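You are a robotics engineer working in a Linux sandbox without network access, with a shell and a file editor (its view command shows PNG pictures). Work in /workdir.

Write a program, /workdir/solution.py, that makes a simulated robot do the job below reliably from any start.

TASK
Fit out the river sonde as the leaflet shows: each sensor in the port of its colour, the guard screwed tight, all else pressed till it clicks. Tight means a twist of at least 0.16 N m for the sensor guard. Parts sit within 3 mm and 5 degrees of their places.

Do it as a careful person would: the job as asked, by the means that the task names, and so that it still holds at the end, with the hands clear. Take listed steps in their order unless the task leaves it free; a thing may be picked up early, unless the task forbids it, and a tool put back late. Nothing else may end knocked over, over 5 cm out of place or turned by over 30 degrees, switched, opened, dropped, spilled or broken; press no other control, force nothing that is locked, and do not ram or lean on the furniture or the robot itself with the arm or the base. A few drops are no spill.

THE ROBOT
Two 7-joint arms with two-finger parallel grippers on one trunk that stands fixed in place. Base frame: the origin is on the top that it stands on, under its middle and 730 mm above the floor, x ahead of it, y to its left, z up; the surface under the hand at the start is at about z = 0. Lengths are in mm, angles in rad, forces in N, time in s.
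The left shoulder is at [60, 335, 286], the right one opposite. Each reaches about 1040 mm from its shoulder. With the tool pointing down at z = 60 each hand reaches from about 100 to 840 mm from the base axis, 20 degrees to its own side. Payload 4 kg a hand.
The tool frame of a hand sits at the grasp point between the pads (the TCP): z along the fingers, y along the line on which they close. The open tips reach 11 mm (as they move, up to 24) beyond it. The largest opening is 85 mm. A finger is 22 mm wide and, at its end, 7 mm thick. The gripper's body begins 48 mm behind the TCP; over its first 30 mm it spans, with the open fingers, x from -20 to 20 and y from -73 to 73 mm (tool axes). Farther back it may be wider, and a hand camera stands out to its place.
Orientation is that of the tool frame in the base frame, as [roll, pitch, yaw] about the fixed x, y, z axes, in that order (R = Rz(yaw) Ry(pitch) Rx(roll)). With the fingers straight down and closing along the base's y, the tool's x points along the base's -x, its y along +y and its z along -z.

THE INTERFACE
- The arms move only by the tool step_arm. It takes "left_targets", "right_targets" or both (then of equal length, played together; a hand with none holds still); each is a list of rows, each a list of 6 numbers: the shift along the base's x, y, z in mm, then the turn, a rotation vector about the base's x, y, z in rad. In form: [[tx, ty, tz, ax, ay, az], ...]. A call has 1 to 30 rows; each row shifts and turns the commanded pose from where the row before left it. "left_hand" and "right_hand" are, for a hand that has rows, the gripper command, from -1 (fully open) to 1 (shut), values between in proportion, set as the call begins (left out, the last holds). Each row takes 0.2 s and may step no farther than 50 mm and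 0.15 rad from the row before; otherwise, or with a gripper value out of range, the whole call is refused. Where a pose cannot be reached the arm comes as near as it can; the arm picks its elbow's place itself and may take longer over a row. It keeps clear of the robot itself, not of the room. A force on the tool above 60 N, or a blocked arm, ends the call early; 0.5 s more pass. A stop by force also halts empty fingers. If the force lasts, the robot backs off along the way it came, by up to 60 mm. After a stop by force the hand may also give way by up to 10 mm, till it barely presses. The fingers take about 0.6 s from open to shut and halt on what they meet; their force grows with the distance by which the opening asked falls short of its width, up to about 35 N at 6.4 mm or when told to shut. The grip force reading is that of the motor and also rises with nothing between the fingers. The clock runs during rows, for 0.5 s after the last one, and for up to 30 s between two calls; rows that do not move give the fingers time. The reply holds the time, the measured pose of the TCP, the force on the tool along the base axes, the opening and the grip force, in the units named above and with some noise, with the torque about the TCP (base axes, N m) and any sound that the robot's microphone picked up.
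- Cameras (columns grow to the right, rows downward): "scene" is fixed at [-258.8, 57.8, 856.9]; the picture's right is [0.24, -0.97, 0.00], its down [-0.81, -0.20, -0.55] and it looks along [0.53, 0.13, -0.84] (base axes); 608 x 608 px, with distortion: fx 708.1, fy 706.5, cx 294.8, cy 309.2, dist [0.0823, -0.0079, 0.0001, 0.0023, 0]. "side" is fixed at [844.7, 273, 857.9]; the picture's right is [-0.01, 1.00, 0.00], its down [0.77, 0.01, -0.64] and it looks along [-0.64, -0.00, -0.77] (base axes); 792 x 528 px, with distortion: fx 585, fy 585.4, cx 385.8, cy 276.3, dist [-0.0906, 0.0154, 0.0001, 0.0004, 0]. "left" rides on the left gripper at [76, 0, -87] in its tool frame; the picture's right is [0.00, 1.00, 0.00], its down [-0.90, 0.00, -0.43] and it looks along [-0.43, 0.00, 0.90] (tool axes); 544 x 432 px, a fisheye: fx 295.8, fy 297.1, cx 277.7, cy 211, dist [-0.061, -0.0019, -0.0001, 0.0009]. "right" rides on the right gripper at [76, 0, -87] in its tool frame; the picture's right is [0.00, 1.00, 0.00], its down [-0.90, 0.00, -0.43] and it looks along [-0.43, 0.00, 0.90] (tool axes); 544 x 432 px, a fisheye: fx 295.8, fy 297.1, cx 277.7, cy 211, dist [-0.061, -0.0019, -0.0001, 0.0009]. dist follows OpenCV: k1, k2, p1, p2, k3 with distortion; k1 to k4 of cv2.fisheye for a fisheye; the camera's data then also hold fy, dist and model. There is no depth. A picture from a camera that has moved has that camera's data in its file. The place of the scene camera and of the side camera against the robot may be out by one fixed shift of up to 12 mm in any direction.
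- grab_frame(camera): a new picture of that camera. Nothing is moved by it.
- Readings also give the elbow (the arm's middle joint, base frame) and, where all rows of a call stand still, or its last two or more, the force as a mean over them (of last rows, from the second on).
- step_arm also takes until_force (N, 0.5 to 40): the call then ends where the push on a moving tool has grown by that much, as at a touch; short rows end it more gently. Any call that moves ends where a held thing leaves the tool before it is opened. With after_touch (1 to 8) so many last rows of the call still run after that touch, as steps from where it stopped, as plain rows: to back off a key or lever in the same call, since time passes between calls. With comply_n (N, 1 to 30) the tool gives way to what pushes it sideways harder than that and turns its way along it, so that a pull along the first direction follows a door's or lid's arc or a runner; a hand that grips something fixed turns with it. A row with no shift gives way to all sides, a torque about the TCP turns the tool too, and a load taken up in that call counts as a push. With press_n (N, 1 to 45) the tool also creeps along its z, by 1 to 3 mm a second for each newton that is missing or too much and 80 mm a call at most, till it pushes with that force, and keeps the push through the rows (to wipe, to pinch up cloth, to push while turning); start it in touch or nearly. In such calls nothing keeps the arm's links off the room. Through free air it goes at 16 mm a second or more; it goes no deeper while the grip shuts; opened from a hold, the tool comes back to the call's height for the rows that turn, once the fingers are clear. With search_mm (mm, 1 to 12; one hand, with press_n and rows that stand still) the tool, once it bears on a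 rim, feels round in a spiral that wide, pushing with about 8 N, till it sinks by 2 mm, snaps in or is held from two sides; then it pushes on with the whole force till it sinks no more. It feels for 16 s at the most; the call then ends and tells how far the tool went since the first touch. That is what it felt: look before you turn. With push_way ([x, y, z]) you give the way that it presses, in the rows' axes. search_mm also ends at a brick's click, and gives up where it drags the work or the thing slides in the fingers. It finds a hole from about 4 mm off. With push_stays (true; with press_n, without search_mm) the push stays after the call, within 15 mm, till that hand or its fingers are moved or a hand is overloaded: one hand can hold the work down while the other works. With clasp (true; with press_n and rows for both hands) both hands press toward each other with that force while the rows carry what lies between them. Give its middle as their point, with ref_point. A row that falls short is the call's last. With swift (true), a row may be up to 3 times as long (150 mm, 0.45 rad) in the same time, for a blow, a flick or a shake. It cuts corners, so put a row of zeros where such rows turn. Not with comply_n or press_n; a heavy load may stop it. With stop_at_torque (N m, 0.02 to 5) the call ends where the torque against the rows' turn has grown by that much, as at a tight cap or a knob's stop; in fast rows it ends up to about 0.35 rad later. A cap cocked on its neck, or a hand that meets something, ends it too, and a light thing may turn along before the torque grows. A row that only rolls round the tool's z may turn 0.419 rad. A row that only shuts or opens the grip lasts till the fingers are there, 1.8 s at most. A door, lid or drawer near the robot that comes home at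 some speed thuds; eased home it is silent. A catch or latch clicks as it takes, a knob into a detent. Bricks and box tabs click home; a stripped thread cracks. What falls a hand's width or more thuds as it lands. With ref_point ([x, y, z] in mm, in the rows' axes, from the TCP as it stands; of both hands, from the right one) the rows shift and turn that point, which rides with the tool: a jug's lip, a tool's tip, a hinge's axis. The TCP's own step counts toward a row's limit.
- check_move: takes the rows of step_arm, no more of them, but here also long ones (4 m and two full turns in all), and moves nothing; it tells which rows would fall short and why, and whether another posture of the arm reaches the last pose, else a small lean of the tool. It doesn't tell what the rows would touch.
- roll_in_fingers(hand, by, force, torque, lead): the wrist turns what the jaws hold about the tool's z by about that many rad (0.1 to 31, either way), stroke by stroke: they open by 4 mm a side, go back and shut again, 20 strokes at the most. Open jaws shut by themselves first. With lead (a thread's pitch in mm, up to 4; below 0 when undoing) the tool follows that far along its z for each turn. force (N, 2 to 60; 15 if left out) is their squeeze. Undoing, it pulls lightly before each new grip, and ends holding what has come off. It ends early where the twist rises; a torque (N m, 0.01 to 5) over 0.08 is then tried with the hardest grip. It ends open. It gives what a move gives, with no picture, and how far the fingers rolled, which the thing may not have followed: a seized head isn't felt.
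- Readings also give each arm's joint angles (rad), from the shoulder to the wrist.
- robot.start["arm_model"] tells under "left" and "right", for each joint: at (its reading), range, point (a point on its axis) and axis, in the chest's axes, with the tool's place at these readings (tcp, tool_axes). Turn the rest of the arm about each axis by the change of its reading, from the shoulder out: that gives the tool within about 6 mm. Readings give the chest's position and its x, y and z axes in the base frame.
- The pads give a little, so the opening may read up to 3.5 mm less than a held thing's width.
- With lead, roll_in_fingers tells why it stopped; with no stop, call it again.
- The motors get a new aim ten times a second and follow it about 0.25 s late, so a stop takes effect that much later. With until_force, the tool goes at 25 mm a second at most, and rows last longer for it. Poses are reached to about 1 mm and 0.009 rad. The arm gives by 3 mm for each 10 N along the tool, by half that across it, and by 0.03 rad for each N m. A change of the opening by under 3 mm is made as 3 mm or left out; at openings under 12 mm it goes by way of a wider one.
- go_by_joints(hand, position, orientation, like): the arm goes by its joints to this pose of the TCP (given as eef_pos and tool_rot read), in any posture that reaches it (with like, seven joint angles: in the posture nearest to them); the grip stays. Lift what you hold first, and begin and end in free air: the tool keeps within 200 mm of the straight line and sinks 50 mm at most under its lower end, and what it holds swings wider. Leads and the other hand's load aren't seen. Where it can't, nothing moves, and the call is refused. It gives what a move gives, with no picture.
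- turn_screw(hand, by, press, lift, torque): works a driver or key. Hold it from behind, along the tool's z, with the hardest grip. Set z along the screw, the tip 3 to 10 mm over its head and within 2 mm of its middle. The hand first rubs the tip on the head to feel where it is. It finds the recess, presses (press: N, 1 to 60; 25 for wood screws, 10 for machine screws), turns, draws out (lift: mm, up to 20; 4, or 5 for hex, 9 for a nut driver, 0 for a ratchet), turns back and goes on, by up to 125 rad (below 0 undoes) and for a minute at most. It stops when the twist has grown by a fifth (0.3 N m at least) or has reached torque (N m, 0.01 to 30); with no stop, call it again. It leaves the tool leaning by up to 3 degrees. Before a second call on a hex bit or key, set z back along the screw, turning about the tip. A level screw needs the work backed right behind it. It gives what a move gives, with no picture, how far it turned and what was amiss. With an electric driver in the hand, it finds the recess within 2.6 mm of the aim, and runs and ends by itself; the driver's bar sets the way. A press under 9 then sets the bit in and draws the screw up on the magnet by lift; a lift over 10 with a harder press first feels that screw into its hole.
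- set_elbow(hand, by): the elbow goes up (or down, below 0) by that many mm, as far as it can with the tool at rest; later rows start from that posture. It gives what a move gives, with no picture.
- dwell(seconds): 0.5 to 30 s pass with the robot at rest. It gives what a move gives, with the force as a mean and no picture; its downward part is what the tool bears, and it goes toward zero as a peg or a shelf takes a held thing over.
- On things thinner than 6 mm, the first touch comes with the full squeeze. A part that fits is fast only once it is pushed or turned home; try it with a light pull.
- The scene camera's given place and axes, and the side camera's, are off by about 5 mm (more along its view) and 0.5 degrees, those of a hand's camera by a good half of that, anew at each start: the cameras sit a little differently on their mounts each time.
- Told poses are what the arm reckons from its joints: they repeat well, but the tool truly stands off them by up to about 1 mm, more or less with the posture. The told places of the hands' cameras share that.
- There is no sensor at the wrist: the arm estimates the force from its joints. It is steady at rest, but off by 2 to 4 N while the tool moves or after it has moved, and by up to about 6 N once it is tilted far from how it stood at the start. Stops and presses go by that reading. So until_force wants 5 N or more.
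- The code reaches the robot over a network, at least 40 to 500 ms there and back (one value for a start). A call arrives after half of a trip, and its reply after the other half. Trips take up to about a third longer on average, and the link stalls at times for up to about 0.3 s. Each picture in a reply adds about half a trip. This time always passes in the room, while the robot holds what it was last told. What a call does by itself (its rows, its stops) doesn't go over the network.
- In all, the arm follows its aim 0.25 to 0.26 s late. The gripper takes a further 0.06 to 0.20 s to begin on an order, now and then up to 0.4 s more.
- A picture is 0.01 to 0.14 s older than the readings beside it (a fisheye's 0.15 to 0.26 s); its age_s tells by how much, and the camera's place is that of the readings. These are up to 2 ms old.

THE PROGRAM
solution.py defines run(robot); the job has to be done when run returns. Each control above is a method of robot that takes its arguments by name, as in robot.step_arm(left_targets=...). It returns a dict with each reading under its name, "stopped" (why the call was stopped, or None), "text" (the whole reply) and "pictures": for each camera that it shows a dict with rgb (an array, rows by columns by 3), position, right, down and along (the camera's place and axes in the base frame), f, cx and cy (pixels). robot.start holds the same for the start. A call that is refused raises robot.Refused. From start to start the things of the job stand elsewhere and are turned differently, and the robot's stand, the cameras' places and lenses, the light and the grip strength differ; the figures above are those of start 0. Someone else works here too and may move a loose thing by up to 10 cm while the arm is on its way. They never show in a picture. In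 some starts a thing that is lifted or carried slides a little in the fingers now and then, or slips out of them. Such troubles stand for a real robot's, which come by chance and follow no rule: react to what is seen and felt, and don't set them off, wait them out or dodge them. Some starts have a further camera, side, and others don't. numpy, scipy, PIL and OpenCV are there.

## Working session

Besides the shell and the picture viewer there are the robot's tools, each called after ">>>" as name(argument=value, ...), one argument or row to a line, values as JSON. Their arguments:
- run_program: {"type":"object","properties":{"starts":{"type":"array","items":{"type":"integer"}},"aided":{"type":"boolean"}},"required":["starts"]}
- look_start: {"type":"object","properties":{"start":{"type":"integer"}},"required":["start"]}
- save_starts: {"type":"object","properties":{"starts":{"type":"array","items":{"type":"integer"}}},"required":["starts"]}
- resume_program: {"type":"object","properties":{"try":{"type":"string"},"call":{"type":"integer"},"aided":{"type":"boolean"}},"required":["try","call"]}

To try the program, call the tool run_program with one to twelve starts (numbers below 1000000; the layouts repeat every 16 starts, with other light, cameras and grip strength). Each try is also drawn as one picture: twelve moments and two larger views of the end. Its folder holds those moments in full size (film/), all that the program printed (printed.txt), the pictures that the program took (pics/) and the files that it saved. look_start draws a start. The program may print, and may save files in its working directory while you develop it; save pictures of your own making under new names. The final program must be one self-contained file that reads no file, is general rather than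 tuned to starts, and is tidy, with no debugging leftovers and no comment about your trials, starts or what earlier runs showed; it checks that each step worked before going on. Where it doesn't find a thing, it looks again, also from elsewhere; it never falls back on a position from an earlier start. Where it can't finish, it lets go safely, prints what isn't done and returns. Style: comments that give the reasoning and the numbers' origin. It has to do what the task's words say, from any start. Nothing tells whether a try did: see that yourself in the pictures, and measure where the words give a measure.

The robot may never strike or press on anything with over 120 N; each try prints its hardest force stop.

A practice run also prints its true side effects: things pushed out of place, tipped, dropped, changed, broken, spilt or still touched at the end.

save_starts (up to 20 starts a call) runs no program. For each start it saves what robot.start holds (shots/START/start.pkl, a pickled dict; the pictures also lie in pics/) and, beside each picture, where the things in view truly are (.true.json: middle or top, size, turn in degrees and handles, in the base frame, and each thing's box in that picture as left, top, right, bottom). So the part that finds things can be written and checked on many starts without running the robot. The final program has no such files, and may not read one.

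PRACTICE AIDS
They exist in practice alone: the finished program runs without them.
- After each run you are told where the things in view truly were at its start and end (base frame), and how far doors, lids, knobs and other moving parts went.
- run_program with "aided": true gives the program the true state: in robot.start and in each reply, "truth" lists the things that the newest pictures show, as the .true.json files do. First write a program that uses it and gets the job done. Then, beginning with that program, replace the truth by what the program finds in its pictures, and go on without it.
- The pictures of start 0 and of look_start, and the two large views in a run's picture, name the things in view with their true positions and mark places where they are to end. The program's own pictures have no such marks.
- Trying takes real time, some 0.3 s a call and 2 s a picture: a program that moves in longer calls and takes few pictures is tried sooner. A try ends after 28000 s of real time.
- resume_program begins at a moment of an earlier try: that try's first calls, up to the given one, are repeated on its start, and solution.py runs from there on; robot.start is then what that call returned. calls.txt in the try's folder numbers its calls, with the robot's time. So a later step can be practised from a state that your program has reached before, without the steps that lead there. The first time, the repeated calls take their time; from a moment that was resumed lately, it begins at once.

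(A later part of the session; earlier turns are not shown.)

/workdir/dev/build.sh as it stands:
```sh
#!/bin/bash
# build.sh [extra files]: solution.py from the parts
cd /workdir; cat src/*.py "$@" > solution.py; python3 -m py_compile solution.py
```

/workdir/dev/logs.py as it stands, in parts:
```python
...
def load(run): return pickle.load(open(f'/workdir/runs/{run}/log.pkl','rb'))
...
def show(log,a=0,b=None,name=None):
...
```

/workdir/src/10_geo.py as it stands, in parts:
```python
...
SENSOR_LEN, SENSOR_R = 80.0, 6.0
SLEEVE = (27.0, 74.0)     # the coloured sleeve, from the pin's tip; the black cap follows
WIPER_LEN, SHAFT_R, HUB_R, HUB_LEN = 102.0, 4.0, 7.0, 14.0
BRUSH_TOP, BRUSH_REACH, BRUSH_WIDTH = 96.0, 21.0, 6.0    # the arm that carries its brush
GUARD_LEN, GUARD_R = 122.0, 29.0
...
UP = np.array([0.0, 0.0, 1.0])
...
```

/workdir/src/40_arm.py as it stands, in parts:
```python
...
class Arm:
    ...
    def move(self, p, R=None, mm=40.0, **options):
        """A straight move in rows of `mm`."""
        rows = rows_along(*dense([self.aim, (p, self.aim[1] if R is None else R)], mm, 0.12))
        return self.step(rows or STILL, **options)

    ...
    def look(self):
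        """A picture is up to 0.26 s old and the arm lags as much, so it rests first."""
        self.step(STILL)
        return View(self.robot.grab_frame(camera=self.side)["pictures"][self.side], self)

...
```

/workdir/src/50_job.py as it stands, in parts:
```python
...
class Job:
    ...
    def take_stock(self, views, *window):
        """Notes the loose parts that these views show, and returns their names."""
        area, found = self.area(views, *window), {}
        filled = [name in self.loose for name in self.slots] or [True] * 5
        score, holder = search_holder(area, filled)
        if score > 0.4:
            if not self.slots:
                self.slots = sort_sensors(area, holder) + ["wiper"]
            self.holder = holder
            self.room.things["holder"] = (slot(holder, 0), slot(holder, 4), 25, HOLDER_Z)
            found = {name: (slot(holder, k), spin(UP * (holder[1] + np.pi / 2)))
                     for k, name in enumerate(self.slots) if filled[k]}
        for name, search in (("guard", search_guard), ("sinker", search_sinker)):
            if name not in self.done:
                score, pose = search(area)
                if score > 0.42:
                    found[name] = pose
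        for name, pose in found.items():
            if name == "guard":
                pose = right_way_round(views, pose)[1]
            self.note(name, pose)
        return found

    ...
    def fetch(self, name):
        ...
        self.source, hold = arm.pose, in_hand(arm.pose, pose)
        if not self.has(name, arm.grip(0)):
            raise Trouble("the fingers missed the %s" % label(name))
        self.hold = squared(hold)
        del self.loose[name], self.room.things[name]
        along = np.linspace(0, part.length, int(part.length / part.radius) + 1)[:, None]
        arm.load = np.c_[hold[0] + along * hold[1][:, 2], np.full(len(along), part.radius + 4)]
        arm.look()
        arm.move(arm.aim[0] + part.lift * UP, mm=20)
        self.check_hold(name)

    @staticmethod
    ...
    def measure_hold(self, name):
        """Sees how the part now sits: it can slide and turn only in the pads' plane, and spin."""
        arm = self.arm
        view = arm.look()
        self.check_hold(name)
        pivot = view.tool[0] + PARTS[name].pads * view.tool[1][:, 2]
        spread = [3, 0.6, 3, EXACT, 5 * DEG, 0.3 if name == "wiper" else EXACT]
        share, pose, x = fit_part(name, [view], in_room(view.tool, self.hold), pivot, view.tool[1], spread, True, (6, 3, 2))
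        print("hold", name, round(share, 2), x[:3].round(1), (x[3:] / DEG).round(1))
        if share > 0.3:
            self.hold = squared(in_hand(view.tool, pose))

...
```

```bash
cd /workdir; python3 - <<'E'
import re
def sub(f,a,b):
    s=open(f).read(); assert s.count(a)==1,(f,a,s.count(a)); open(f,'w').write(s.replace(a,b))
sub('src/10_geo.py','SLEEVE = (27.0, 74.0)','SLEEVE = (28.0, 74.7)')
sub('src/10_geo.py','102.0, 4.0, 7.0, 14.0','102.0, 3.7, 7.0, 15.5')
sub('src/10_geo.py','BRUSH_TOP, BRUSH_REACH, BRUSH_WIDTH = 96.0, 21.0, 6.0','BRUSH_TOP, BRUSH_REACH, BRUSH_WIDTH = 91.0, 21.0, 6.0')
sub('src/50_job.py','''        if share > 0.3:
            self.hold = squared''','''        if share > 3:
            self.hold = squared''')
sub('src/50_job.py','''        arm.move(arm.aim[0] + part.lift * UP, mm=20)
''','''        arm.move(arm.aim[0] + part.lift * UP, mm=20)
        arm.look()
''')
sub('src/50_job.py',"if score > 0.42:","if score > 0.36:")
E
cat > dev/sub.py <<'E'
def sub(f,a,b):
    f='/workdir/src/'+f;s=open(f).read(); assert s.count(a)==1,(f,a,s.count(a)); open(f,'w').write(s.replace(a,b))
E
cat > dev/tail.py <<'E'

# ---- development only: records every call, and keeps the chatter in a file ----
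import pickle as _pk, traceback as _tb, builtins as _bi
_notes=[]
def print(*a):
    _notes.append(' '.join(str(x) for x in a))
    if str(a[0])[:1].isupper(): _bi.print(*a)
class _Rec:
    def __init__(s, r): s._r=r; s.start=r.start; s.Refused=r.Refused; s.log=[('start',{},r.start)]
    def __getattr__(s, n):
        f=getattr(s._r,n)
        def g(**k):
            try: rep=f(**k)
            except s._r.Refused as e:
                s.log.append((n,k,{'refused':str(e)})); raise
            s.log.append((n,k,rep)); _notes.append(len(s.log)-1); return rep
        return g
_run=run
def run(robot):
    r=_Rec(robot)
    try: _run(r)
    except Exception: _bi.print(_tb.format_exc()[-900:])
    finally:
        _pk.dump(r.log,open('log.pkl','wb'))
        i=0
        with open('notes.txt','w') as f:
            for n in _notes:
                if isinstance(n,int): i=n
                else: f.write('%d %s\n'%(i,n))
E
dev/build.sh dev/tail.py; df -h /workdir | tail -1; du -sh runs
```

```text
/dev/vda        252G  1.9G   80G   3% /
449M	runs
```

>>> run_program(
  starts=[16,17,18,19,20,21,22,23,24,25,26,27],
  aided=true,
)

```text
start 16: the program ran to its end; ended at 327 s after 185 calls; force stops 0; side effects: sd blue is still touched; picture: runs/014_start16/film.png
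truly, at the start (base frame, mm): pH sensor middle [385.0, 262.0, 47.0], turned -141.0 degrees; conductivity sensor middle [447.0, 312.0, 47.0], turned -141.0 degrees; optical sensor middle [354.0, 236.0, 47.0], turned -141.0 degrees; turbidity sensor middle [416.0, 287.0, 47.0], turned -141.0 degrees; sensor wiper middle [328.0, 205.0, 58.0], turned -141.0 degrees; sensor guard middle [242.0, -20.0, 29.0], turned 90.0 degrees; steel sinker middle [37.0, 138.0, 13.0], turned -8.0 degrees; sonde leaflet middle [530.0, -27.0, 133.0], turned -127.0 degrees; sensor holder middle [385.0, 262.0, 19.0], turned -141.0 degrees
truly, at the end (base frame, mm): pH sensor middle [284.0, 127.0, 253.0], turned 131.0 degrees; conductivity sensor middle [447.0, 312.0, 47.0], turned -141.0 degrees; optical sensor middle [283.0, 98.0, 113.0], turned -131.0 degrees; turbidity sensor middle [298.0, 113.0, 113.0], turned 20.0 degrees; sensor wiper middle [328.0, 205.0, 58.0], turned -141.0 degrees; sensor guard middle [242.0, -20.0, 29.0], turned 90.0 degrees; steel sinker middle [37.0, 138.0, 13.0], turned -8.0 degrees; sensor holder middle [385.0, 262.0, 19.0], turned -141.0 degrees; sonde leaflet middle [530.0, -27.0, 133.0], turned -127.0 degrees
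Trouble: the blue sensor does not click
Trouble: the blue sensor does not go in
Trouble: the blue sensor does not go in
Not done: the blue sensor could not be fitted

start 17: the program ran to its end; ended at 425 s after 256 calls; force stops 0; side effects: sd wiper is still touched; picture: runs/014_start17/film.png
truly, at the start (base frame, mm): pH sensor middle [310.0, 187.0, 47.0], turned -68.0 degrees; conductivity sensor middle [280.0, 261.0, 47.0], turned -68.0 degrees; optical sensor middle [325.0, 150.0, 47.0], turned -68.0 degrees; turbidity sensor middle [295.0, 224.0, 47.0], turned -68.0 degrees; sensor wiper middle [347.0, 117.0, 58.0], turned -68.0 degrees; sensor guard middle [157.0, -95.0, 29.0], turned 34.0 degrees; steel sinker middle [374.0, -169.0, 13.0], turned 127.0 degrees; sonde leaflet middle [572.0, 60.0, 133.0], turned -91.0 degrees; sensor holder middle [310.0, 187.0, 19.0], turned -68.0 degrees; seal packet middle [590.0, 490.0, 20.0], turned -86.0 degrees
truly, at the end (base frame, mm): pH sensor middle [259.0, 41.0, 113.0], turned -5.0 degrees; conductivity sensor middle [259.0, 19.0, 113.0], turned 136.0 degrees; optical sensor middle [281.0, 19.0, 113.0], turned -131.0 degrees; turbidity sensor middle [281.0, 41.0, 113.0], turned -79.0 degrees; sensor wiper middle [273.0, 32.0, 237.0], turned -74.0 degrees; sensor guard middle [157.0, -95.0, 29.0], turned 34.0 degrees; steel sinker middle [374.0, -169.0, 13.0], turned 127.0 degrees; sensor holder middle [310.0, 187.0, 19.0], turned -68.0 degrees; sonde leaflet middle [572.0, 60.0, 133.0], turned -91.0 degrees
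Trouble: the wiper does not go in
Trouble: the wiper does not go in
Trouble: the wiper does not go in
Not done: the wiper could not be fitted

start 18: the program ran to its end; ended at 276 s after 173 calls; force stops 0; side effects: sd green is still touched; picture: runs/014_start18/film.png
truly, at the start (base frame, mm): pH sensor middle [234.0, 239.0, 47.0], turned -69.0 degrees; conductivity sensor middle [205.0, 314.0, 47.0], turned -69.0 degrees; optical sensor middle [248.0, 202.0, 47.0], turned -69.0 degrees; turbidity sensor middle [219.0, 276.0, 47.0], turned -69.0 degrees; sensor wiper middle [270.0, 168.0, 58.0], turned -69.0 degrees; sensor guard middle [85.0, -130.0, 29.0], turned 178.0 degrees; steel sinker middle [283.0, -187.0, 13.0], turned 151.0 degrees; sonde leaflet middle [485.0, -50.0, 133.0], turned -87.0 degrees; seal packet middle [540.0, 490.0, 20.0], turned -86.0 degrees; sensor holder middle [234.0, 239.0, 19.0], turned -69.0 degrees
truly, at the end (base frame, mm): pH sensor middle [209.0, 41.0, 113.0], turned -6.0 degrees; conductivity sensor middle [202.0, 314.0, 249.0], turned -69.0 degrees; optical sensor middle [231.0, 19.0, 113.0], turned -131.0 degrees; turbidity sensor middle [231.0, 41.0, 113.0], turned -80.0 degrees; sensor wiper middle [270.0, 168.0, 58.0], turned -69.0 degrees; sensor guard middle [85.0, -130.0, 29.0], turned 178.0 degrees; steel sinker middle [283.0, -187.0, 13.0], turned 151.0 degrees; sensor holder middle [234.0, 239.0, 19.0], turned -69.0 degrees
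Trouble: the right arm finds no way there
Trouble: the right arm finds no way there
Trouble: the right arm finds no way there
Not done: the green sensor could not be fitted

start 19: the program ran to its end; ended at 416 s after 272 calls; force stops 0; side effects: none; picture: runs/014_start19/film.png
truly, at the start (base frame, mm): pH sensor middle [312.0, 111.0, 47.0], turned -64.0 degrees; conductivity sensor middle [277.0, 183.0, 47.0], turned -64.0 degrees; optical sensor middle [330.0, 75.0, 47.0], turned -64.0 degrees; turbidity sensor middle [295.0, 147.0, 47.0], turned -64.0 degrees; sensor wiper middle [354.0, 43.0, 58.0], turned -64.0 degrees; sensor guard middle [294.0, -291.0, 29.0], turned -119.0 degrees; steel sinker middle [68.0, -160.0, 13.0], turned 168.0 degrees; sonde leaflet middle [498.0, -172.0, 133.0], turned -87.0 degrees; sensor holder middle [312.0, 111.0, 19.0], turned -64.0 degrees; seal packet middle [540.0, 340.0, 20.0], turned -86.0 degrees
truly, at the end (base frame, mm): pH sensor middle [209.0, -109.0, 113.0], turned -6.0 degrees; conductivity sensor middle [209.0, -131.0, 113.0], turned 174.0 degrees; optical sensor middle [231.0, -131.0, 113.0], turned -131.0 degrees; turbidity sensor middle [231.0, -109.0, 113.0], turned -80.0 degrees; sensor wiper middle [227.0, -118.0, 124.0], turned -78.0 degrees; sensor guard middle [294.0, -291.0, 29.0], turned -119.0 degrees; steel sinker middle [68.0, -160.0, 13.0], turned 168.0 degrees
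Trouble: the wiper does not go in
Trouble: neither arm can take the guard
Trouble: neither arm can take the guard
Trouble: neither arm can take the guard
Not done: the guard could not be fitted

start 20: the program ran to its end; ended at 395 s after 250 calls; force stops 0; side effects: sd wiper is still touched; picture: runs/014_start20/film.png
truly, at the start (base frame, mm): pH sensor middle [239.0, 145.0, 47.0], turned -117.0 degrees; conductivity sensor middle [276.0, 217.0, 47.0], turned -117.0 degrees; optical sensor middle [221.0, 110.0, 47.0], turned -117.0 degrees; turbidity sensor middle [258.0, 181.0, 47.0], turned -117.0 degrees; sensor wiper middle [210.0, 71.0, 58.0], turned -117.0 degrees; sensor guard middle [220.0, -146.0, 29.0], turned 52.0 degrees; steel sinker middle [419.0, -123.0, 13.0], turned -40.0 degrees; sonde leaflet middle [583.0, 12.0, 133.0], turned -92.0 degrees; sensor holder middle [239.0, 145.0, 19.0], turned -117.0 degrees; seal packet middle [640.0, 540.0, 20.0], turned -86.0 degrees
truly, at the end (base frame, mm): pH sensor middle [309.0, 91.0, 113.0], turned -61.0 degrees; conductivity sensor middle [309.0, 69.0, 113.0], turned -125.0 degrees; optical sensor middle [331.0, 69.0, 113.0], turned 169.0 degrees; turbidity sensor middle [331.0, 91.0, 113.0], turned -80.0 degrees; sensor wiper middle [326.0, 80.0, 237.0], turned -75.0 degrees; sensor guard middle [220.0, -146.0, 29.0], turned 52.0 degrees; steel sinker middle [419.0, -123.0, 13.0], turned -40.0 degrees; sensor holder middle [240.0, 146.0, 19.0], turned -117.0 degrees; sonde leaflet middle [583.0, 12.0, 133.0], turned -92.0 degrees
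Trouble: the wiper does not go in
Trouble: the wiper does not go in
Trouble: the wiper does not go in
Not done: the wiper could not be fitted

start 21: the program ran to its end; ended at 293 s after 179 calls; force stops 0; side effects: none; picture: runs/014_start21/film.png
truly, at the start (base frame, mm): pH sensor middle [196.0, 330.0, 47.0], turned -98.0 degrees; conductivity sensor middle [207.0, 409.0, 47.0], turned -98.0 degrees; optical sensor middle [190.0, 290.0, 47.0], turned -98.0 degrees; turbidity sensor middle [201.0, 370.0, 47.0], turned -98.0 degrees; sensor wiper middle [192.0, 250.0, 58.0], turned -98.0 degrees; sensor guard middle [184.0, -26.0, 29.0], turned -178.0 degrees; steel sinker middle [198.0, -129.0, 13.0], turned -156.0 degrees; sonde leaflet middle [438.0, 183.0, 133.0], turned -79.0 degrees; seal packet middle [540.0, 540.0, 20.0], turned -86.0 degrees; sensor holder middle [196.0, 330.0, 19.0], turned -98.0 degrees
truly, at the end (base frame, mm): pH sensor middle [209.0, 91.0, 113.0], turned 18.0 degrees; conductivity sensor middle [207.0, 409.0, 47.0], turned -98.0 degrees; optical sensor middle [231.0, 69.0, 113.0], turned -77.0 degrees; turbidity sensor middle [231.0, 91.0, 113.0], turned 58.0 degrees; sensor wiper middle [192.0, 250.0, 58.0], turned -98.0 degrees; sensor guard middle [184.0, -26.0, 29.0], turned -178.0 degrees; steel sinker middle [198.0, -129.0, 13.0], turned -156.0 degrees; sensor holder middle [195.0, 330.0, 19.0], turned -98.0 degrees; sonde leaflet middle [438.0, 183.0, 133.0], turned -79.0 degrees; seal packet middle [540.0, 540.0, 20.0], turned -86.0 degrees
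Trouble: neither arm can take the green sensor
Trouble: neither arm can take the green sensor
Trouble: neither arm can take the green sensor
Not done: the green sensor could not be fitted

start 22: the program ran to its end; ended at 23 s after 8 calls; force stops 0; side effects: none; picture: runs/014_start22/film.png
truly, at the start (base frame, mm): pH sensor middle [489.0, 184.0, 47.0], turned -157.0 degrees; conductivity sensor middle [563.0, 215.0, 47.0], turned -157.0 degrees; optical sensor middle [452.0, 168.0, 47.0], turned -157.0 degrees; turbidity sensor middle [526.0, 199.0, 47.0], turned -157.0 degrees; sensor wiper middle [419.0, 145.0, 58.0], turned -157.0 degrees; sensor guard middle [262.0, -18.0, 29.0], turned -148.0 degrees; steel sinker middle [130.0, 156.0, 13.0], turned -123.0 degrees; sonde leaflet middle [436.0, -134.0, 133.0], turned -138.0 degrees; sensor holder middle [489.0, 184.0, 19.0], turned -157.0 degrees
truly, at the end (base frame, mm): pH sensor middle [489.0, 184.0, 47.0], turned -157.0 degrees; conductivity sensor middle [563.0, 215.0, 47.0], turned -157.0 degrees; optical sensor middle [452.0, 168.0, 47.0], turned -157.0 degrees; turbidity sensor middle [526.0, 199.0, 47.0], turned -157.0 degrees; sensor wiper middle [419.0, 145.0, 58.0], turned -157.0 degrees; sensor guard middle [262.0, -18.0, 29.0], turned -148.0 degrees; steel sinker middle [130.0, 156.0, 13.0], turned -123.0 degrees; sonde leaflet middle [436.0, -134.0, 133.0], turned -138.0 degrees; sensor holder middle [489.0, 184.0, 19.0], turned -157.0 degrees
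Not done: the right arm can't get out of the way

start 23: the program ran to its end; ended at 381 s after 245 calls; force stops 0; side effects: sd wiper is still touched; picture: runs/014_start23/film.png
truly, at the start (base frame, mm): pH sensor middle [400.0, 317.0, 47.0], turned -70.0 degrees; conductivity sensor middle [373.0, 392.0, 47.0], turned -70.0 degrees; optical sensor middle [414.0, 280.0, 47.0], turned -70.0 degrees; turbidity sensor middle [387.0, 355.0, 47.0], turned -70.0 degrees; sensor wiper middle [436.0, 245.0, 58.0], turned -70.0 degrees; sensor guard middle [445.0, 26.0, 29.0], turned 85.0 degrees; steel sinker middle [379.0, -150.0, 13.0], turned 121.0 degrees; sonde leaflet middle [615.0, 41.0, 133.0], turned -88.0 degrees; sensor holder middle [400.0, 317.0, 19.0], turned -70.0 degrees; seal packet middle [640.0, 540.0, 20.0], turned -86.0 degrees
truly, at the end (base frame, mm): pH sensor middle [309.0, 91.0, 113.0], turned -27.0 degrees; conductivity sensor middle [309.0, 69.0, 113.0], turned 153.0 degrees; optical sensor middle [331.0, 69.0, 113.0], turned -147.0 degrees; turbidity sensor middle [331.0, 91.0, 113.0], turned -81.0 degrees; sensor wiper middle [329.0, 79.0, 244.0], turned -80.0 degrees; sensor guard middle [445.0, 26.0, 29.0], turned 85.0 degrees; steel sinker middle [379.0, -150.0, 13.0], turned 121.0 degrees; sonde leaflet middle [615.0, 41.0, 133.0], turned -88.0 degrees; sensor holder middle [401.0, 317.0, 19.0], turned -70.0 degrees
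Trouble: the wiper does not go in
Trouble: the wiper does not click
Trouble: the wiper does not click
Not done: the wiper could not be fitted

start 24: the program ran to its end; ended at 22 s after 8 calls; force stops 0; side effects: none; picture: runs/014_start24/film.png
truly, at the start (base frame, mm): pH sensor middle [325.0, 231.0, 47.0], turned -167.0 degrees; conductivity sensor middle [403.0, 249.0, 47.0], turned -167.0 degrees; optical sensor middle [286.0, 222.0, 47.0], turned -167.0 degrees; turbidity sensor middle [364.0, 240.0, 47.0], turned -167.0 degrees; sensor wiper middle [249.0, 205.0, 58.0], turned -167.0 degrees; sensor guard middle [197.0, -21.0, 29.0], turned -89.0 degrees; steel sinker middle [72.0, 148.0, 13.0], turned -16.0 degrees; sonde leaflet middle [444.0, -77.0, 133.0], turned -138.0 degrees; sensor holder middle [325.0, 231.0, 19.0], turned -167.0 degrees
truly, at the end (base frame, mm): pH sensor middle [325.0, 231.0, 47.0], turned -167.0 degrees; conductivity sensor middle [403.0, 249.0, 47.0], turned -167.0 degrees; optical sensor middle [286.0, 222.0, 47.0], turned -167.0 degrees; turbidity sensor middle [364.0, 240.0, 47.0], turned -167.0 degrees; sensor wiper middle [249.0, 205.0, 58.0], turned -167.0 degrees; sensor guard middle [197.0, -21.0, 29.0], turned -89.0 degrees; steel sinker middle [72.0, 148.0, 13.0], turned -16.0 degrees; sonde leaflet middle [444.0, -77.0, 133.0], turned -138.0 degrees; sensor holder middle [325.0, 231.0, 19.0], turned -167.0 degrees
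Not done: the right arm can't get out of the way

start 25: the program ran to its end; ended at 260 s after 177 calls; force stops 0; side effects: sd green is still touched; picture: runs/014_start25/film.png
truly, at the start (base frame, mm): pH sensor middle [130.0, 141.0, 47.0], turned -68.0 degrees; conductivity sensor middle [100.0, 215.0, 47.0], turned -68.0 degrees; optical sensor middle [146.0, 104.0, 47.0], turned -68.0 degrees; turbidity sensor middle [115.0, 178.0, 47.0], turned -68.0 degrees; sensor wiper middle [168.0, 71.0, 58.0], turned -68.0 degrees; sensor guard middle [270.0, 122.0, 29.0], turned -77.0 degrees; steel sinker middle [280.0, -153.0, 13.0], turned -69.0 degrees; sonde leaflet middle [508.0, -10.0, 133.0], turned -95.0 degrees; seal packet middle [540.0, 440.0, 20.0], turned -86.0 degrees
truly, at the end (base frame, mm): pH sensor middle [209.0, -9.0, 113.0], turned -25.0 degrees; conductivity sensor middle [100.0, 215.0, 128.0], turned -67.0 degrees; optical sensor middle [231.0, -31.0, 113.0], turned -130.0 degrees; turbidity sensor middle [231.0, -9.0, 113.0], turned -100.0 degrees; sensor wiper middle [168.0, 70.0, 58.0], turned -68.0 degrees; sensor guard middle [270.0, 122.0, 29.0], turned -77.0 degrees; steel sinker middle [280.0, -153.0, 13.0], turned -69.0 degrees; sensor holder middle [130.0, 141.0, 19.0], turned -68.0 degrees
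Trouble: the right arm finds no way there
Trouble: the right arm finds no way there
Trouble: the right arm finds no way there
Not done: the green sensor could not be fitted

start 26: the program ran to its end; ended at 662 s after 363 calls; force stops 0; side effects: none; picture: runs/014_start26/film.png
truly, at the start (base frame, mm): pH sensor middle [304.0, 349.0, 47.0], turned -123.0 degrees; conductivity sensor middle [348.0, 416.0, 47.0], turned -123.0 degrees; optical sensor middle [283.0, 315.0, 47.0], turned -123.0 degrees; turbidity sensor middle [326.0, 383.0, 47.0], turned -123.0 degrees; sensor wiper middle [268.0, 277.0, 58.0], turned -123.0 degrees; sensor guard middle [191.0, 36.0, 29.0], turned -31.0 degrees; steel sinker middle [294.0, -250.0, 13.0], turned -57.0 degrees; sonde leaflet middle [500.0, 58.0, 133.0], turned -93.0 degrees; seal packet middle [590.0, 590.0, 20.0], turned -86.0 degrees; sensor holder middle [304.0, 349.0, 19.0], turned -123.0 degrees
truly, at the end (base frame, mm): pH sensor middle [259.0, 141.0, 113.0], turned 176.0 degrees; conductivity sensor middle [259.0, 119.0, 113.0], turned 97.0 degrees; optical sensor middle [281.0, 119.0, 113.0], turned 171.0 degrees; turbidity sensor middle [281.0, 141.0, 113.0], turned 116.0 degrees; sensor wiper middle [277.0, 130.0, 124.0], turned -87.0 degrees; sensor guard middle [270.0, 130.0, 129.0], turned -75.0 degrees; steel sinker middle [270.0, 130.0, 195.0], turned -48.0 degrees; sonde leaflet middle [500.0, 58.0, 133.0], turned -93.0 degrees; sensor holder middle [305.0, 349.0, 19.0], turned -123.0 degrees
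Trouble: the guard is not where it was
The sonde is fitted out.

start 27: the program ran to its end; ended at 470 s after 251 calls; force stops 0; side effects: sd wiper is still touched; picture: runs/014_start27/film.png
truly, at the start (base frame, mm): pH sensor middle [272.0, 249.0, 47.0], turned -60.0 degrees; conductivity sensor middle [233.0, 318.0, 47.0], turned -60.0 degrees; optical sensor middle [292.0, 214.0, 47.0], turned -60.0 degrees; turbidity sensor middle [253.0, 283.0, 47.0], turned -60.0 degrees; sensor wiper middle [319.0, 183.0, 58.0], turned -60.0 degrees; sensor guard middle [251.0, -297.0, 29.0], turned 179.0 degrees; steel sinker middle [237.0, -72.0, 13.0], turned 128.0 degrees; sonde leaflet middle [573.0, 58.0, 133.0], turned -91.0 degrees; seal packet middle [590.0, 490.0, 20.0], turned -86.0 degrees; sensor holder middle [272.0, 249.0, 19.0], turned -60.0 degrees
truly, at the end (base frame, mm): pH sensor middle [259.0, 41.0, 113.0], turned -6.0 degrees; conductivity sensor middle [259.0, 19.0, 113.0], turned -125.0 degrees; optical sensor middle [281.0, 19.0, 113.0], turned -115.0 degrees; turbidity sensor middle [281.0, 41.0, 113.0], turned -80.0 degrees; sensor wiper middle [273.0, 31.0, 246.0], turned -76.0 degrees; sensor guard middle [251.0, -297.0, 29.0], turned 179.0 degrees; steel sinker middle [237.0, -72.0, 13.0], turned 128.0 degrees; sensor holder middle [273.0, 249.0, 19.0], turned -60.0 degrees; sonde leaflet middle [573.0, 58.0, 133.0], turned -91.0 degrees
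Trouble: the right arm finds no way there
Trouble: the right arm finds no way there
Trouble: the wiper does not go in
Trouble: the wiper does not click
Trouble: the wiper does not click
Not done: the wiper could not be fitted
```

```bash
cd /workdir; cp solution.py dev/versions/014.py; cat runs/014_start26/notes.txt; cd dev; python3 -c "
from logs import *
log=load('014_start26');show(log,262,None,'guard')" | cut -c1-260
```

```text
49 sight yellow 0.8 0.96 [282.  314.5   7. ]
52 close yellow right 0.9 [-0.13 -0.01 -0.    0.    0.    0.  ]
69 hold yellow 0.87 [-0.4  0.4  1.4] [-0.  0. -0.]
75 hold yellow 0.9 [-0.4  0.3  1. ] [-0.   0.1 -0. ]
77 touch yellow 1.1
78 push yellow 0.2 True
84 sight red 0.61 0.84 [324.8 381.9   7. ]
87 close red right 0.94 [ 0.1  -0.19 -0.    0.    0.   -0.  ]
102 hold red 0.92 [0.4 0.4 2.3] [-0.   0.1  0. ]
108 hold red 0.89 [0.4 0.3 2.1] [-0.   0.2 -0. ]
112 touch red 9.9
114 search red 1.3
115 push red 0.2 True
122 sight blue 0.65 0.84 [303.4 348.3   7. ]
125 close blue right 0.86 [-0.03 -0.02 -0.   -0.    0.    0.  ]
142 hold blue 0.92 [-0.6  0.5  1.5] [-0.  -0.3  0. ]
148 hold blue 0.82 [-0.4  0.4  1.1] [ 0.  -0.5  0. ]
152 touch blue 1.1
153 push blue -0.2 True
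161 sight green 0.73 0.9 [347.4 415.7   7. ]
164 close green left 0.92 [-0.25  0.24 -0.   -0.    0.    0.  ]
179 hold green 0.62 [-0.7  0.   1.6] [-0.  -0.2  0. ]
185 hold green 0.54 [-0.9  0.2  2.3] [-0. -0. -0.]
189 touch green 9.9
191 search green 1.3
192 push green 0.1 True
201 sight wiper 0.74 0.97 [263.1 279.9   7. ]
204 close wiper right 1.0 [-0.28  0.16  0.    0.   -0.    0.01]
221 hold wiper 0.83 [ 0.3  0.3 -0.1] [ 0.   1.7 -1.7]
227 hold wiper 0.57 [ 0.7  0.7 -0.4] [-0.   2.2 -1. ]
231 touch wiper 9.9
233 search wiper -1.1
233 push wiper -1.1 True
239 sight guard 0.8 0.52 [236.6   6.5  29. ]
243 sight guard 0.78 0.37 [250.  -2.  29.]
248 sight guard 0.76 0.39 [236.5   7.4  29. ]
251 close guard right 0.24 [-0.37 -0.5   0.    0.    0.    0.  ]
251 Trouble: the guard is not where it was
265 sight guard 0.78 0.4 [248.1  -0.5  29. ]
270 sight guard 0.8 0.48 [237.4   6.7  29. ]
275 sight guard 0.78 0.47 [249.   -1.3  29. ]
278 close guard right 0.35 [ 0.62  0.54  0.   -0.   -0.    0.  ]
294 hold guard 0.32 [ 0.6 -0.7 -0.6] [-0.  -2.4  0. ]
300 hold guard 0.34 [ 0.6 -0.6 -0.9] [-0.  -2.1  0. ]
304 touch guard -4.6
311 guard 0.5 [269.4 129.4  74.8]
316 roll None t: 568.8
left_eef_pos: [339.9, 328.0, 793.0]
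left_tool_rot: [-2.255, -0.091, -1.496]
left_wrist_force: [-1.8, 0.2, -1.3]
left_mean force: [-1.64, 0.41
317 roll the twist at the wrist rose to the torque asked for t: 594.4
left_eef_pos: [339.9, 328.0, 793.0]
left_tool_rot: [-2.255, -0.091, -1.496]
left_wrist_force: [-1.7, 0.5, -1.4]
left_mean force: [-1.49, 0.41
319 tight stopped in row 7 (right hand): the torque grew by the amount asked; the commanded pose is now the measured one [0.23, -0.36, 0.25]
323 guard 0.56 [269.6 129.2  68.4]
331 sight sinker 0.62 0.48 [ 292.1 -249.9   -0. ]
334 close sinker left 0.37 [-0.06  0.08 -0.   -0.    0.   -0.  ]
348 hold sinker 0.67 [-4.  -0.   4.9] [ 0.   0.5 -0. ]
354 hold sinker 0.56 [-1.2 -0.1  2.8] [ 0.  -1.1  0. ]
358 touch sinker 1.6
360 push sinker -9.6 True
363 The sonde is fitted out.
263 r (21, [68.3, -42.9, -171.8]) {'right_hand': -1.0} -> (413.5, [203.5, 28.7, 113.8], 'F', [-1.9, -0.1, 0.2], 'w', 85.2)   [([191.0, 36.0, 29.0], -31.0, 90)]
264 r (1, [0.0, 0.0, 0.0])  -> (414.3, [203.6, 28.7, 114.0], 'F', [-1.8, -0.2, 0.2], 'w', 85.2)   [([191.0, 36.0, 29.0], -31.0, 90)]
265 look right
267 r (30, [-24.2, -22.7, 77.1]) {'right_hand': -1.0} -> (422.1, [178.8, 6.7, 191.0], 'F', [-1.0, -1.5, 1.0], 'w', 85.2)   [([191.0, 36.0, 29.0], -31.0, 90)]
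268 r (15, [0.2, 34.3, -77.1]) {'right_hand': -1.0} -> (425.7, [179.4, 41.3, 113.7], 'F', [-3.1, -2.4, 0.8], 'w', 85.2)   [([191.0, 36.0, 29.0], -31.0, 90)]
269 r (1, [0.0, 0.0, 0.0])  -> (426.5, [179.4, 41.2, 113.6], 'F', [-3.1, -2.6, 0.9], 'w', 85.2)   [([191.0, 36.0, 29.0], -31.0, 90)]
270 look right
272 r (30, [9.4, -9.5, 77.1]) {'right_hand': -1.0} -> (434.3, [189.1, 31.1, 190.5], 'F', [-1.4, -1.9, 1.1], 'w', 85.2)   [([191.0, 36.0, 29.0], -31.0, 90)]
273 r (4, [3.9, 2.2, -77.1]) {'right_hand': -1.0} -> (435.7, [192.9, 33.3, 113.7], 'F', [-0.9, -2.2, 0.8], 'w', 85.2)   [([191.0, 36.0, 29.0], -31.0, 90)]
274 r (1, [0.0, 0.0, 0.0])  -> (436.6, [192.8, 33.4, 113.8], 'F', [-0.9, -2.2, 0.8], 'w', 85.2)   [([191.0, 36.0, 29.0], -31.0, 90)]
275 look right
276 r (27, [-2.1, 0.3, -25.0]) {'right_hand': -1.0} -> (443.1, [190.2, 32.9, 88.9], 'F', [-2.3, -1.1, 0.3], 'w', 85.2)   [([191.0, 36.0, 29.0], -31.0, 90)]
277 r (1, [0.0, 0.0, 0.0])  -> (443.9, [190.1, 33.2, 89.3], 'F', [-2.3, -1.1, 0.3], 'w', 85.2)   [([191.0, 36.0, 29.0], -31.0, 90)]
278 look right
279 r (2, [0.6, 2.0, 0.0])  -> (445.3, [190.9, 35.0, 89.3], 'F', [-1.3, -1.5, 1.4], 'w', 85.2)   [([191.0, 36.0, 29.0], -31.0, 90)]
280 r (12, [-0.2, 0.2, -56.4]) {'until_force': 8.0} -> (448.3, [190.4, 35.3, 32.4], 'F', [-1.9, -2.2, 0.4], 'w', 85.2)   [([191.0, 36.0, 29.0], -31.0, 90)]
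281 r (2, [0.3, -0.1, 0.5])  -> (449.4, [190.8, 35.5, 33.8], 'F', [-1.3, -2.2, 0.7], 'w', 85.2)   [([191.0, 36.0, 29.0], -31.0, 90)]
282 r (2, [-0.1, -0.3, -0.9])  -> (450.4, [191.1, 34.9, 32.5], 'F', [-1.9, -2.9, 1.8], 'w', 85.2)   [([191.0, 36.0, 29.0], -31.0, 90)]
283 r (2, [-0.4, 0.3, 0.4])  -> (451.4, [190.4, 35.7, 32.5], 'F', [-2.8, -3.1, 2.2], 'w', 85.2)   [([191.0, 36.0, 29.0], -31.0, 90)]
284 r (3, [0.0, 0.0, 0.0]) {'right_hand': 1.0} -> (453.0, [190.5, 35.2, 33.0], 'F', [-1.5, -2.2, 2.2], 'w', 55.3)   [([191.0, 35.0, 29.0], 131.0, 90)]
285 r (1, [0.0, 0.0, 0.0])  -> (453.8, [190.5, 35.3, 33.0], 'F', [-1.5, -2.2, 2.1], 'w', 55.3)   [([191.0, 36.0, 29.0], 137.0, 90)]
286 look right
287 r (8, [0.0, 0.0, 150.0])  -> (456.3, [190.5, 35.3, 183.9], 'F', [-0.9, -2.7, 0.0], 'w', 55.3)   [([191.0, 35.0, 180.0], 143.0, 90)]
288 r (1, [0.0, 0.0, 0.0])  -> (457.1, [190.3, 35.4, 183.4], 'F', [-1.1, -2.5, 0.5], 'w', 55.3)   [([191.0, 35.0, 180.0], 140.0, 90)]
289 look right
291 r (30, [79.8, 90.5, 80.6])  -> (464.8, [268.9, 126.5, 264.7], 'F', [-2.8, -1.9, -1.3], 'w', 55.3)   [([268.0, 130.0, 265.0], -75.0, 1)]
292 r (1, [0.0, 0.0, 0.0])  -> (465.6, [268.9, 126.5, 264.5], 'F', [-2.8, -1.9, -1.3], 'w', 55.3)   [([269.0, 130.0, 264.0], -75.0, 1)]
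293 r (1, [0.0, 0.0, 0.0])  -> (466.4, [268.9, 126.5, 264.5], 'F', [-2.7, -1.9, -1.3], 'w', 55.3)   [([268.0, 130.0, 264.0], -75.0, 1)]
294 look right
295 r (2, [1.4, -0.7, 0.0])  -> (467.8, [270.7, 126.3, 264.4], 'F', [-2.5, -1.7, -1.1], 'w', 55.3)   [([270.0, 130.0, 264.0], -75.0, 0)]
296 r (2, [-0.4, -0.5, 0.1])  -> (468.8, [270.4, 125.6, 264.3], 'F', [-1.5, -1.1, -0.9], 'w', 55.3)   [([270.0, 129.0, 264.0], -75.0, 1)]
297 r (2, [-0.1, 0.2, 0.2])  -> (469.9, [270.4, 125.6, 264.2], 'F', [-1.1, -1.2, -0.7], 'w', 55.3)   [([270.0, 129.0, 264.0], -75.0, 0)]
298 r (21, [0.0, 0.0, -101.7]) {'until_force': 8} -> (474.7, [270.1, 125.9, 163.7], 'F', [-1.3, -3.3, 0.7], 'w', 55.3)   [([270.0, 130.0, 164.0], -75.0, 0)]
299 r (1, [0.0, 0.0, 0.0])  -> (475.6, [270.1, 125.8, 164.0], 'F', [-1.3, -3.3, 0.7], 'w', 55.3)   [([270.0, 130.0, 164.0], -75.0, 0)]
300 look right
301 r (2, [0.2, 0.0, -1.5])  -> (477.0, [270.7, 125.7, 162.2], 'F', [-2.0, -3.3, 1.3], 'w', 55.3)   [([270.0, 130.0, 162.0], -75.0, 1)]
302 r (2, [-0.4, 0.1, 0.3])  -> (478.8, [270.6, 125.7, 162.2], 'F', [-2.1, -2.5, 0.8], 'w', 55.3)   [([270.0, 130.0, 162.0], -75.0, 0)]
303 r (2, [-0.3, 0.1, 0.3])  -> (479.8, [270.7, 125.7, 162.8], 'F', [-2.2, -2.7, -0.4], 'w', 55.3)   [([270.0, 130.0, 163.0], -75.0, 1)]
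304 r (17, [0.0, 0.0, -24.2]) {'until_force': 6} -> (483.8, [270.7, 126.1, 139.0], 'F', [-3.6, -2.9, -1.1], 'w', 55.3)   [([270.0, 130.0, 139.0], -75.0, 1)]
305 r (3, [0.0, 0.0, 0.0]) {'right_hand': -1.0} -> (485.5, [270.7, 126.1, 139.0], 'F', [-3.6, -2.9, -0.5], 'w', 84.8)   [([270.0, 130.0, 135.0], -75.0, 0)]
306 r (2, [17.2, -65.4, 18.0])  -> (486.5, [287.3, 60.2, 156.7], 'F', [-0.6, -1.7, 0.3], 'w', 85.2)   [([270.0, 130.0, 135.0], -75.0, 0)]
308 r (30, [-68.7, 23.7, 93.7]) {'right_hand': -1.0} -> (493.3, [219.3, 84.5, 250.6], 'F', [-1.9, -0.9, -0.5], 'w', 85.2)   [([270.0, 130.0, 135.0], -75.0, 0)]
309 r (8, [50.4, 45.8, 15.0]) {'right_hand': -1.0} -> (495.5, [270.4, 129.8, 265.8], 'F', [-1.9, -1.9, -0.8], 'w', 85.2)   [([270.0, 130.0, 135.0], -75.0, 0)]
310 r (1, [0.0, 0.0, 0.0])  -> (496.4, [270.2, 129.6, 265.4], 'F', [-1.9, -2.0, -0.8], 'w', 85.2)   [([270.0, 130.0, 135.0], -75.0, 0)]
311 look right
312 r (14, [0.0, 0.0, -70.0]) {'until_force': 8.0} -> (500.1, [269.7, 129.4, 195.4], 'F', [-1.0, -1.7, 1.0], 'w', 85.2)   [([270.0, 130.0, 135.0], -75.0, 0)]
313 r (2, [-0.3, -0.2, -0.4])  -> (501.1, [269.7, 129.1, 195.2], 'F', [-0.3, -1.4, -0.4], 'w', 85.2)   [([270.0, 130.0, 135.0], -75.0, 0)]
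314 r (2, [-0.3, 0.1, -0.2])  -> (502.2, [269.8, 129.5, 194.4], 'F', [-0.3, -1.2, -0.9], 'w', 85.2)   [([270.0, 130.0, 135.0], -75.0, 0)]
315 r (2, [-0.4, -0.3, 0.6])  -> (503.2, [268.9, 128.7, 195.3], 'F', [0.3, -0.1, 0.0], 'w', 85.2)   [([270.0, 130.0, 135.0], -75.0, 0)]
316 r roll_in_fingers {'by': 31, 'torque': 0.25, 'lead': 2.0} -> (568.8, [270.4, 130.5, 191.3], 'F', [-2.3, -2.0, 0.9], 'w', 72.1)   [([270.0, 130.0, 130.0], 85.0, 0)]
317 r roll_in_fingers {'by': 31, 'torque': 0.25, 'lead': 2.0} -> (594.4, [270.1, 129.8, 191.5], 'F', [-2.6, -1.0, 1.4], 'w', 72.1)  the twist at the wrist rose to the torque asked for [([270.0, 130.0, 129.0], -69.0, 0)]
318 r (3, [0.0, 0.0, 0.0]) {'right_hand': 1.0} -> (596.0, [270.1, 129.8, 191.6], 'F', [-2.5, -0.9, 1.4], 'w', 57.1)   [([270.0, 130.0, 129.0], -69.0, 0)]
319 r (30, [0.0, 0.0, 0.0]) {'stop_at_torque': 0.5} -> (599.1, [270.1, 129.8, 191.6], 'F', [-2.0, -1.3, 0.8], 'w', 57.1)  stopped in row 7 (right hand): the torque grew by the amount asked; th [([270.0, 130.0, 129.0], -75.0, 0)]
320 r (3, [0.0, 0.0, 0.0]) {'right_hand': -1.0} -> (600.7, [270.1, 129.8, 191.5], 'F', [-2.2, -1.2, 0.7], 'w', 85.2)   [([270.0, 130.0, 129.0], -75.0, 0)]
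321 r (2, [0.0, 0.0, 75.0])  -> (601.7, [270.0, 128.9, 267.1], 'F', [-1.8, -4.1, 1.4], 'w', 85.2)   [([270.0, 130.0, 129.0], -75.0, 0)]
322 r (1, [0.0, 0.0, 0.0])  -> (602.6, [269.9, 129.4, 266.7], 'F', [-1.4, -4.6, 1.7], 'w', 85.2)   [([270.0, 130.0, 129.0], -75.0, 0)]
323 look right
324 r go_by_joints  -> (605.6, [270.2, 129.8, 267.2], 'F', [-1.8, -2.2, 1.7], 'w', 85.2)   [([270.0, 130.0, 129.0], -75.0, 0)]
326 r (28, [69.3, -458.6, 525.9])  -> (612.2, [338.7, -329.0, 792.9], 'F', [-3.1, -3.7, -0.5], 'w', 85.2)   [([270.0, 130.0, 129.0], -75.0, 0)]
328 l (30, [72.4, -522.2, -526.1]) {'left_hand': -1.0} -> (619.0, [411.8, -193.6, 267.8], 'F', [0.3, 1.9, 0.6], 'w', 85.2)   [([270.0, 130.0, 129.0], -75.0, 0)]
329 l (10, [-122.0, -52.4, -156.6]) {'left_hand': -1.0} -> (621.6, [289.7, -245.9, 109.9], 'F', [0.5, -0.5, -1.4], 'w', 85.2)   [([270.0, 130.0, 129.0], -75.0, 0)]
330 l (1, [0.0, 0.0, 0.0])  -> (622.4, [290.0, -245.9, 110.0], 'F', [0.5, -0.3, -1.4], 'w', 85.2)   [([270.0, 130.0, 129.0], -75.0, 0)]
331 look left
332 l (2, [2.1, -3.9, -42.0]) {'left_hand': -1.0} -> (623.9, [291.8, -250.2, 67.3], 'F', [-1.4, 0.7, -1.8], 'w', 85.2)   [([270.0, 130.0, 129.0], -75.0, 0)]
333 l (1, [0.0, 0.0, 0.0])  -> (624.7, [291.8, -250.1, 67.8], 'F', [-1.1, 0.0, -1.6], 'w', 85.2)   [([270.0, 130.0, 129.0], -75.0, 0)]
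334 look left
335 l (8, [0.3, 0.2, -37.3]) {'until_force': 8.0} -> (627.1, [292.4, -249.7, 30.2], 'F', [1.3, -0.3, -0.4], 'w', 85.2)   [([270.0, 130.0, 129.0], -75.0, 0)]
336 l (2, [-0.3, -0.2, 0.3])  -> (628.1, [292.4, -249.8, 30.9], 'F', [1.6, -0.1, -0.7], 'w', 85.2)   [([270.0, 130.0, 129.0], -75.0, 0)]
337 l (2, [-0.3, -0.1, -0.4])  -> (629.2, [291.8, -250.3, 30.8], 'F', [2.9, 1.2, 0.9], 'w', 85.2)   [([270.0, 130.0, 129.0], -75.0, 0)]
338 l (2, [0.3, 0.4, -0.3])  -> (630.2, [292.2, -250.0, 29.8], 'F', [0.2, 0.4, -0.2], 'w', 85.2)   [([270.0, 130.0, 129.0], -75.0, 0)]
339 l (3, [0.0, 0.0, 0.0]) {'left_hand': 1.0} -> (631.8, [292.3, -250.4, 30.1], 'F', [2.1, 2.9, -1.3], 'w', 58.0)   [([270.0, 130.0, 129.0], -75.0, 0)]
340 l (1, [0.0, 0.0, 0.0])  -> (632.6, [292.2, -250.4, 30.1], 'F', [1.5, 1.8, -1.0], 'w', 58.0)   [([270.0, 130.0, 129.0], -75.0, 0)]
341 look left
342 l (6, [0.0, 0.0, 110.0])  -> (634.6, [291.3, -249.9, 139.8], 'F', [-1.8, 1.4, -4.9], 'w', 58.0)   [([270.0, 130.0, 129.0], -75.0, 0)]
343 l (1, [0.0, 0.0, 0.0])  -> (635.4, [291.7, -249.9, 139.6], 'F', [-1.7, 1.8, -3.8], 'w', 58.0)   [([270.0, 130.0, 129.0], -75.0, 0)]
344 look left
346 l (12, [-22.7, 379.2, 104.0])  -> (638.7, [269.2, 128.8, 243.8], 'F', [0.2, 0.0, -6.3], 'w', 58.0)   [([270.0, 130.0, 129.0], -75.0, 0)]
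347 l (1, [0.0, 0.0, 0.0])  -> (639.5, [269.4, 128.6, 243.6], 'F', [0.0, 0.3, -6.0], 'w', 58.0)   [([270.0, 130.0, 129.0], -75.0, 0)]
348 look left
349 l (2, [-0.0, 1.1, 1.2])  -> (640.9, [269.6, 130.1, 245.2], 'F', [-0.5, 1.0, -4.6], 'w', 58.0)   [([270.0, 130.0, 129.0], -75.0, 0)]
350 l (2, [-0.2, -0.4, -0.4])  -> (641.9, [269.4, 130.0, 244.5], 'F', [-0.5, 0.0, -5.4], 'w', 58.0)   [([270.0, 130.0, 129.0], -75.0, 0)]
351 l (2, [-0.0, -0.3, 0.3])  -> (642.9, [269.2, 129.2, 245.0], 'F', [-0.5, 1.0, -4.9], 'w', 58.0)   [([270.0, 130.0, 129.0], -75.0, 0)]
352 l (4, [0.0, 0.0, -15.2]) {'until_force': 8} -> (644.3, [269.3, 129.4, 229.5], 'F', [-0.6, 1.0, -5.2], 'w', 58.0)   [([270.0, 130.0, 129.0], -75.0, 0)]
353 l (1, [0.0, 0.0, 0.0])  -> (645.1, [269.5, 129.2, 229.9], 'F', [-0.7, 0.8, -5.6], 'w', 58.0)   [([270.0, 130.0, 129.0], -75.0, 0)]
354 look left
355 l (2, [-0.1, 0.5, -0.1])  -> (646.5, [268.8, 130.3, 229.3], 'F', [-0.3, 0.5, -6.0], 'w', 58.0)   [([270.0, 130.0, 129.0], -75.0, 0)]
356 l (2, [0.6, -0.6, 0.5])  -> (647.5, [269.2, 129.2, 230.0], 'F', [0.7, 1.7, -5.3], 'w', 58.0)   [([270.0, 130.0, 129.0], -75.0, 0)]
357 l (2, [0.2, 0.5, -0.2])  -> (648.5, [270.3, 130.0, 229.6], 'F', [0.6, 1.5, -4.2], 'w', 58.0)   [([270.0, 130.0, 129.0], -75.0, 0)]
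358 l (15, [0.0, 0.0, -22.3]) {'until_force': 6} -> (651.8, [269.9, 130.2, 213.9], 'F', [1.2, 0.5, -1.7], 'w', 58.0)  stopped in row 14 (left hand): the force on the tool changed by as muc [([270.0, 130.0, 129.0], -75.0, 0)]
359 l (15, [0.0, 0.0, -21.6]) {'until_force': 22} -> (654.1, [270.1, 129.9, 213.8], 'F', [1.0, 0.9, -1.3], 'w', 58.0)  stopped in row 8 (left hand): the force on the tool changed by as much [([270.0, 130.0, 129.0], -75.0, 0)]
360 l (15, [0.0, 0.0, -21.5]) {'until_force': 32} -> (657.7, [269.7, 128.8, 202.7], 'F', [-5.2, 1.8, 19.7], 'w', 57.6) snap  [([270.0, 130.0, 129.0], -75.0, 0)]
361 l (3, [0.0, 0.0, 0.0]) {'left_hand': -0.88} -> (659.6, [269.7, 128.8, 202.1], 'F', [0.1, 0.0, 0.3], 'w', 80.1)   [([270.0, 130.0, 129.0], -75.0, 0)]
362 l (2, [-0.1, 0.6, 70.0])  -> (660.6, [269.8, 130.1, 262.8], 'F', [-0.1, 0.9, -0.6], 'w', 80.1)   [([270.0, 130.0, 129.0], -75.0, 0)]
363 l (2, [0.0, 0.0, 60.0])  -> (661.6, [269.2, 130.9, 322.9], 'F', [-1.1, 0.6, -1.7], 'w', 80.1)   [([270.0, 130.0, 129.0], -75.0, 0)]
```

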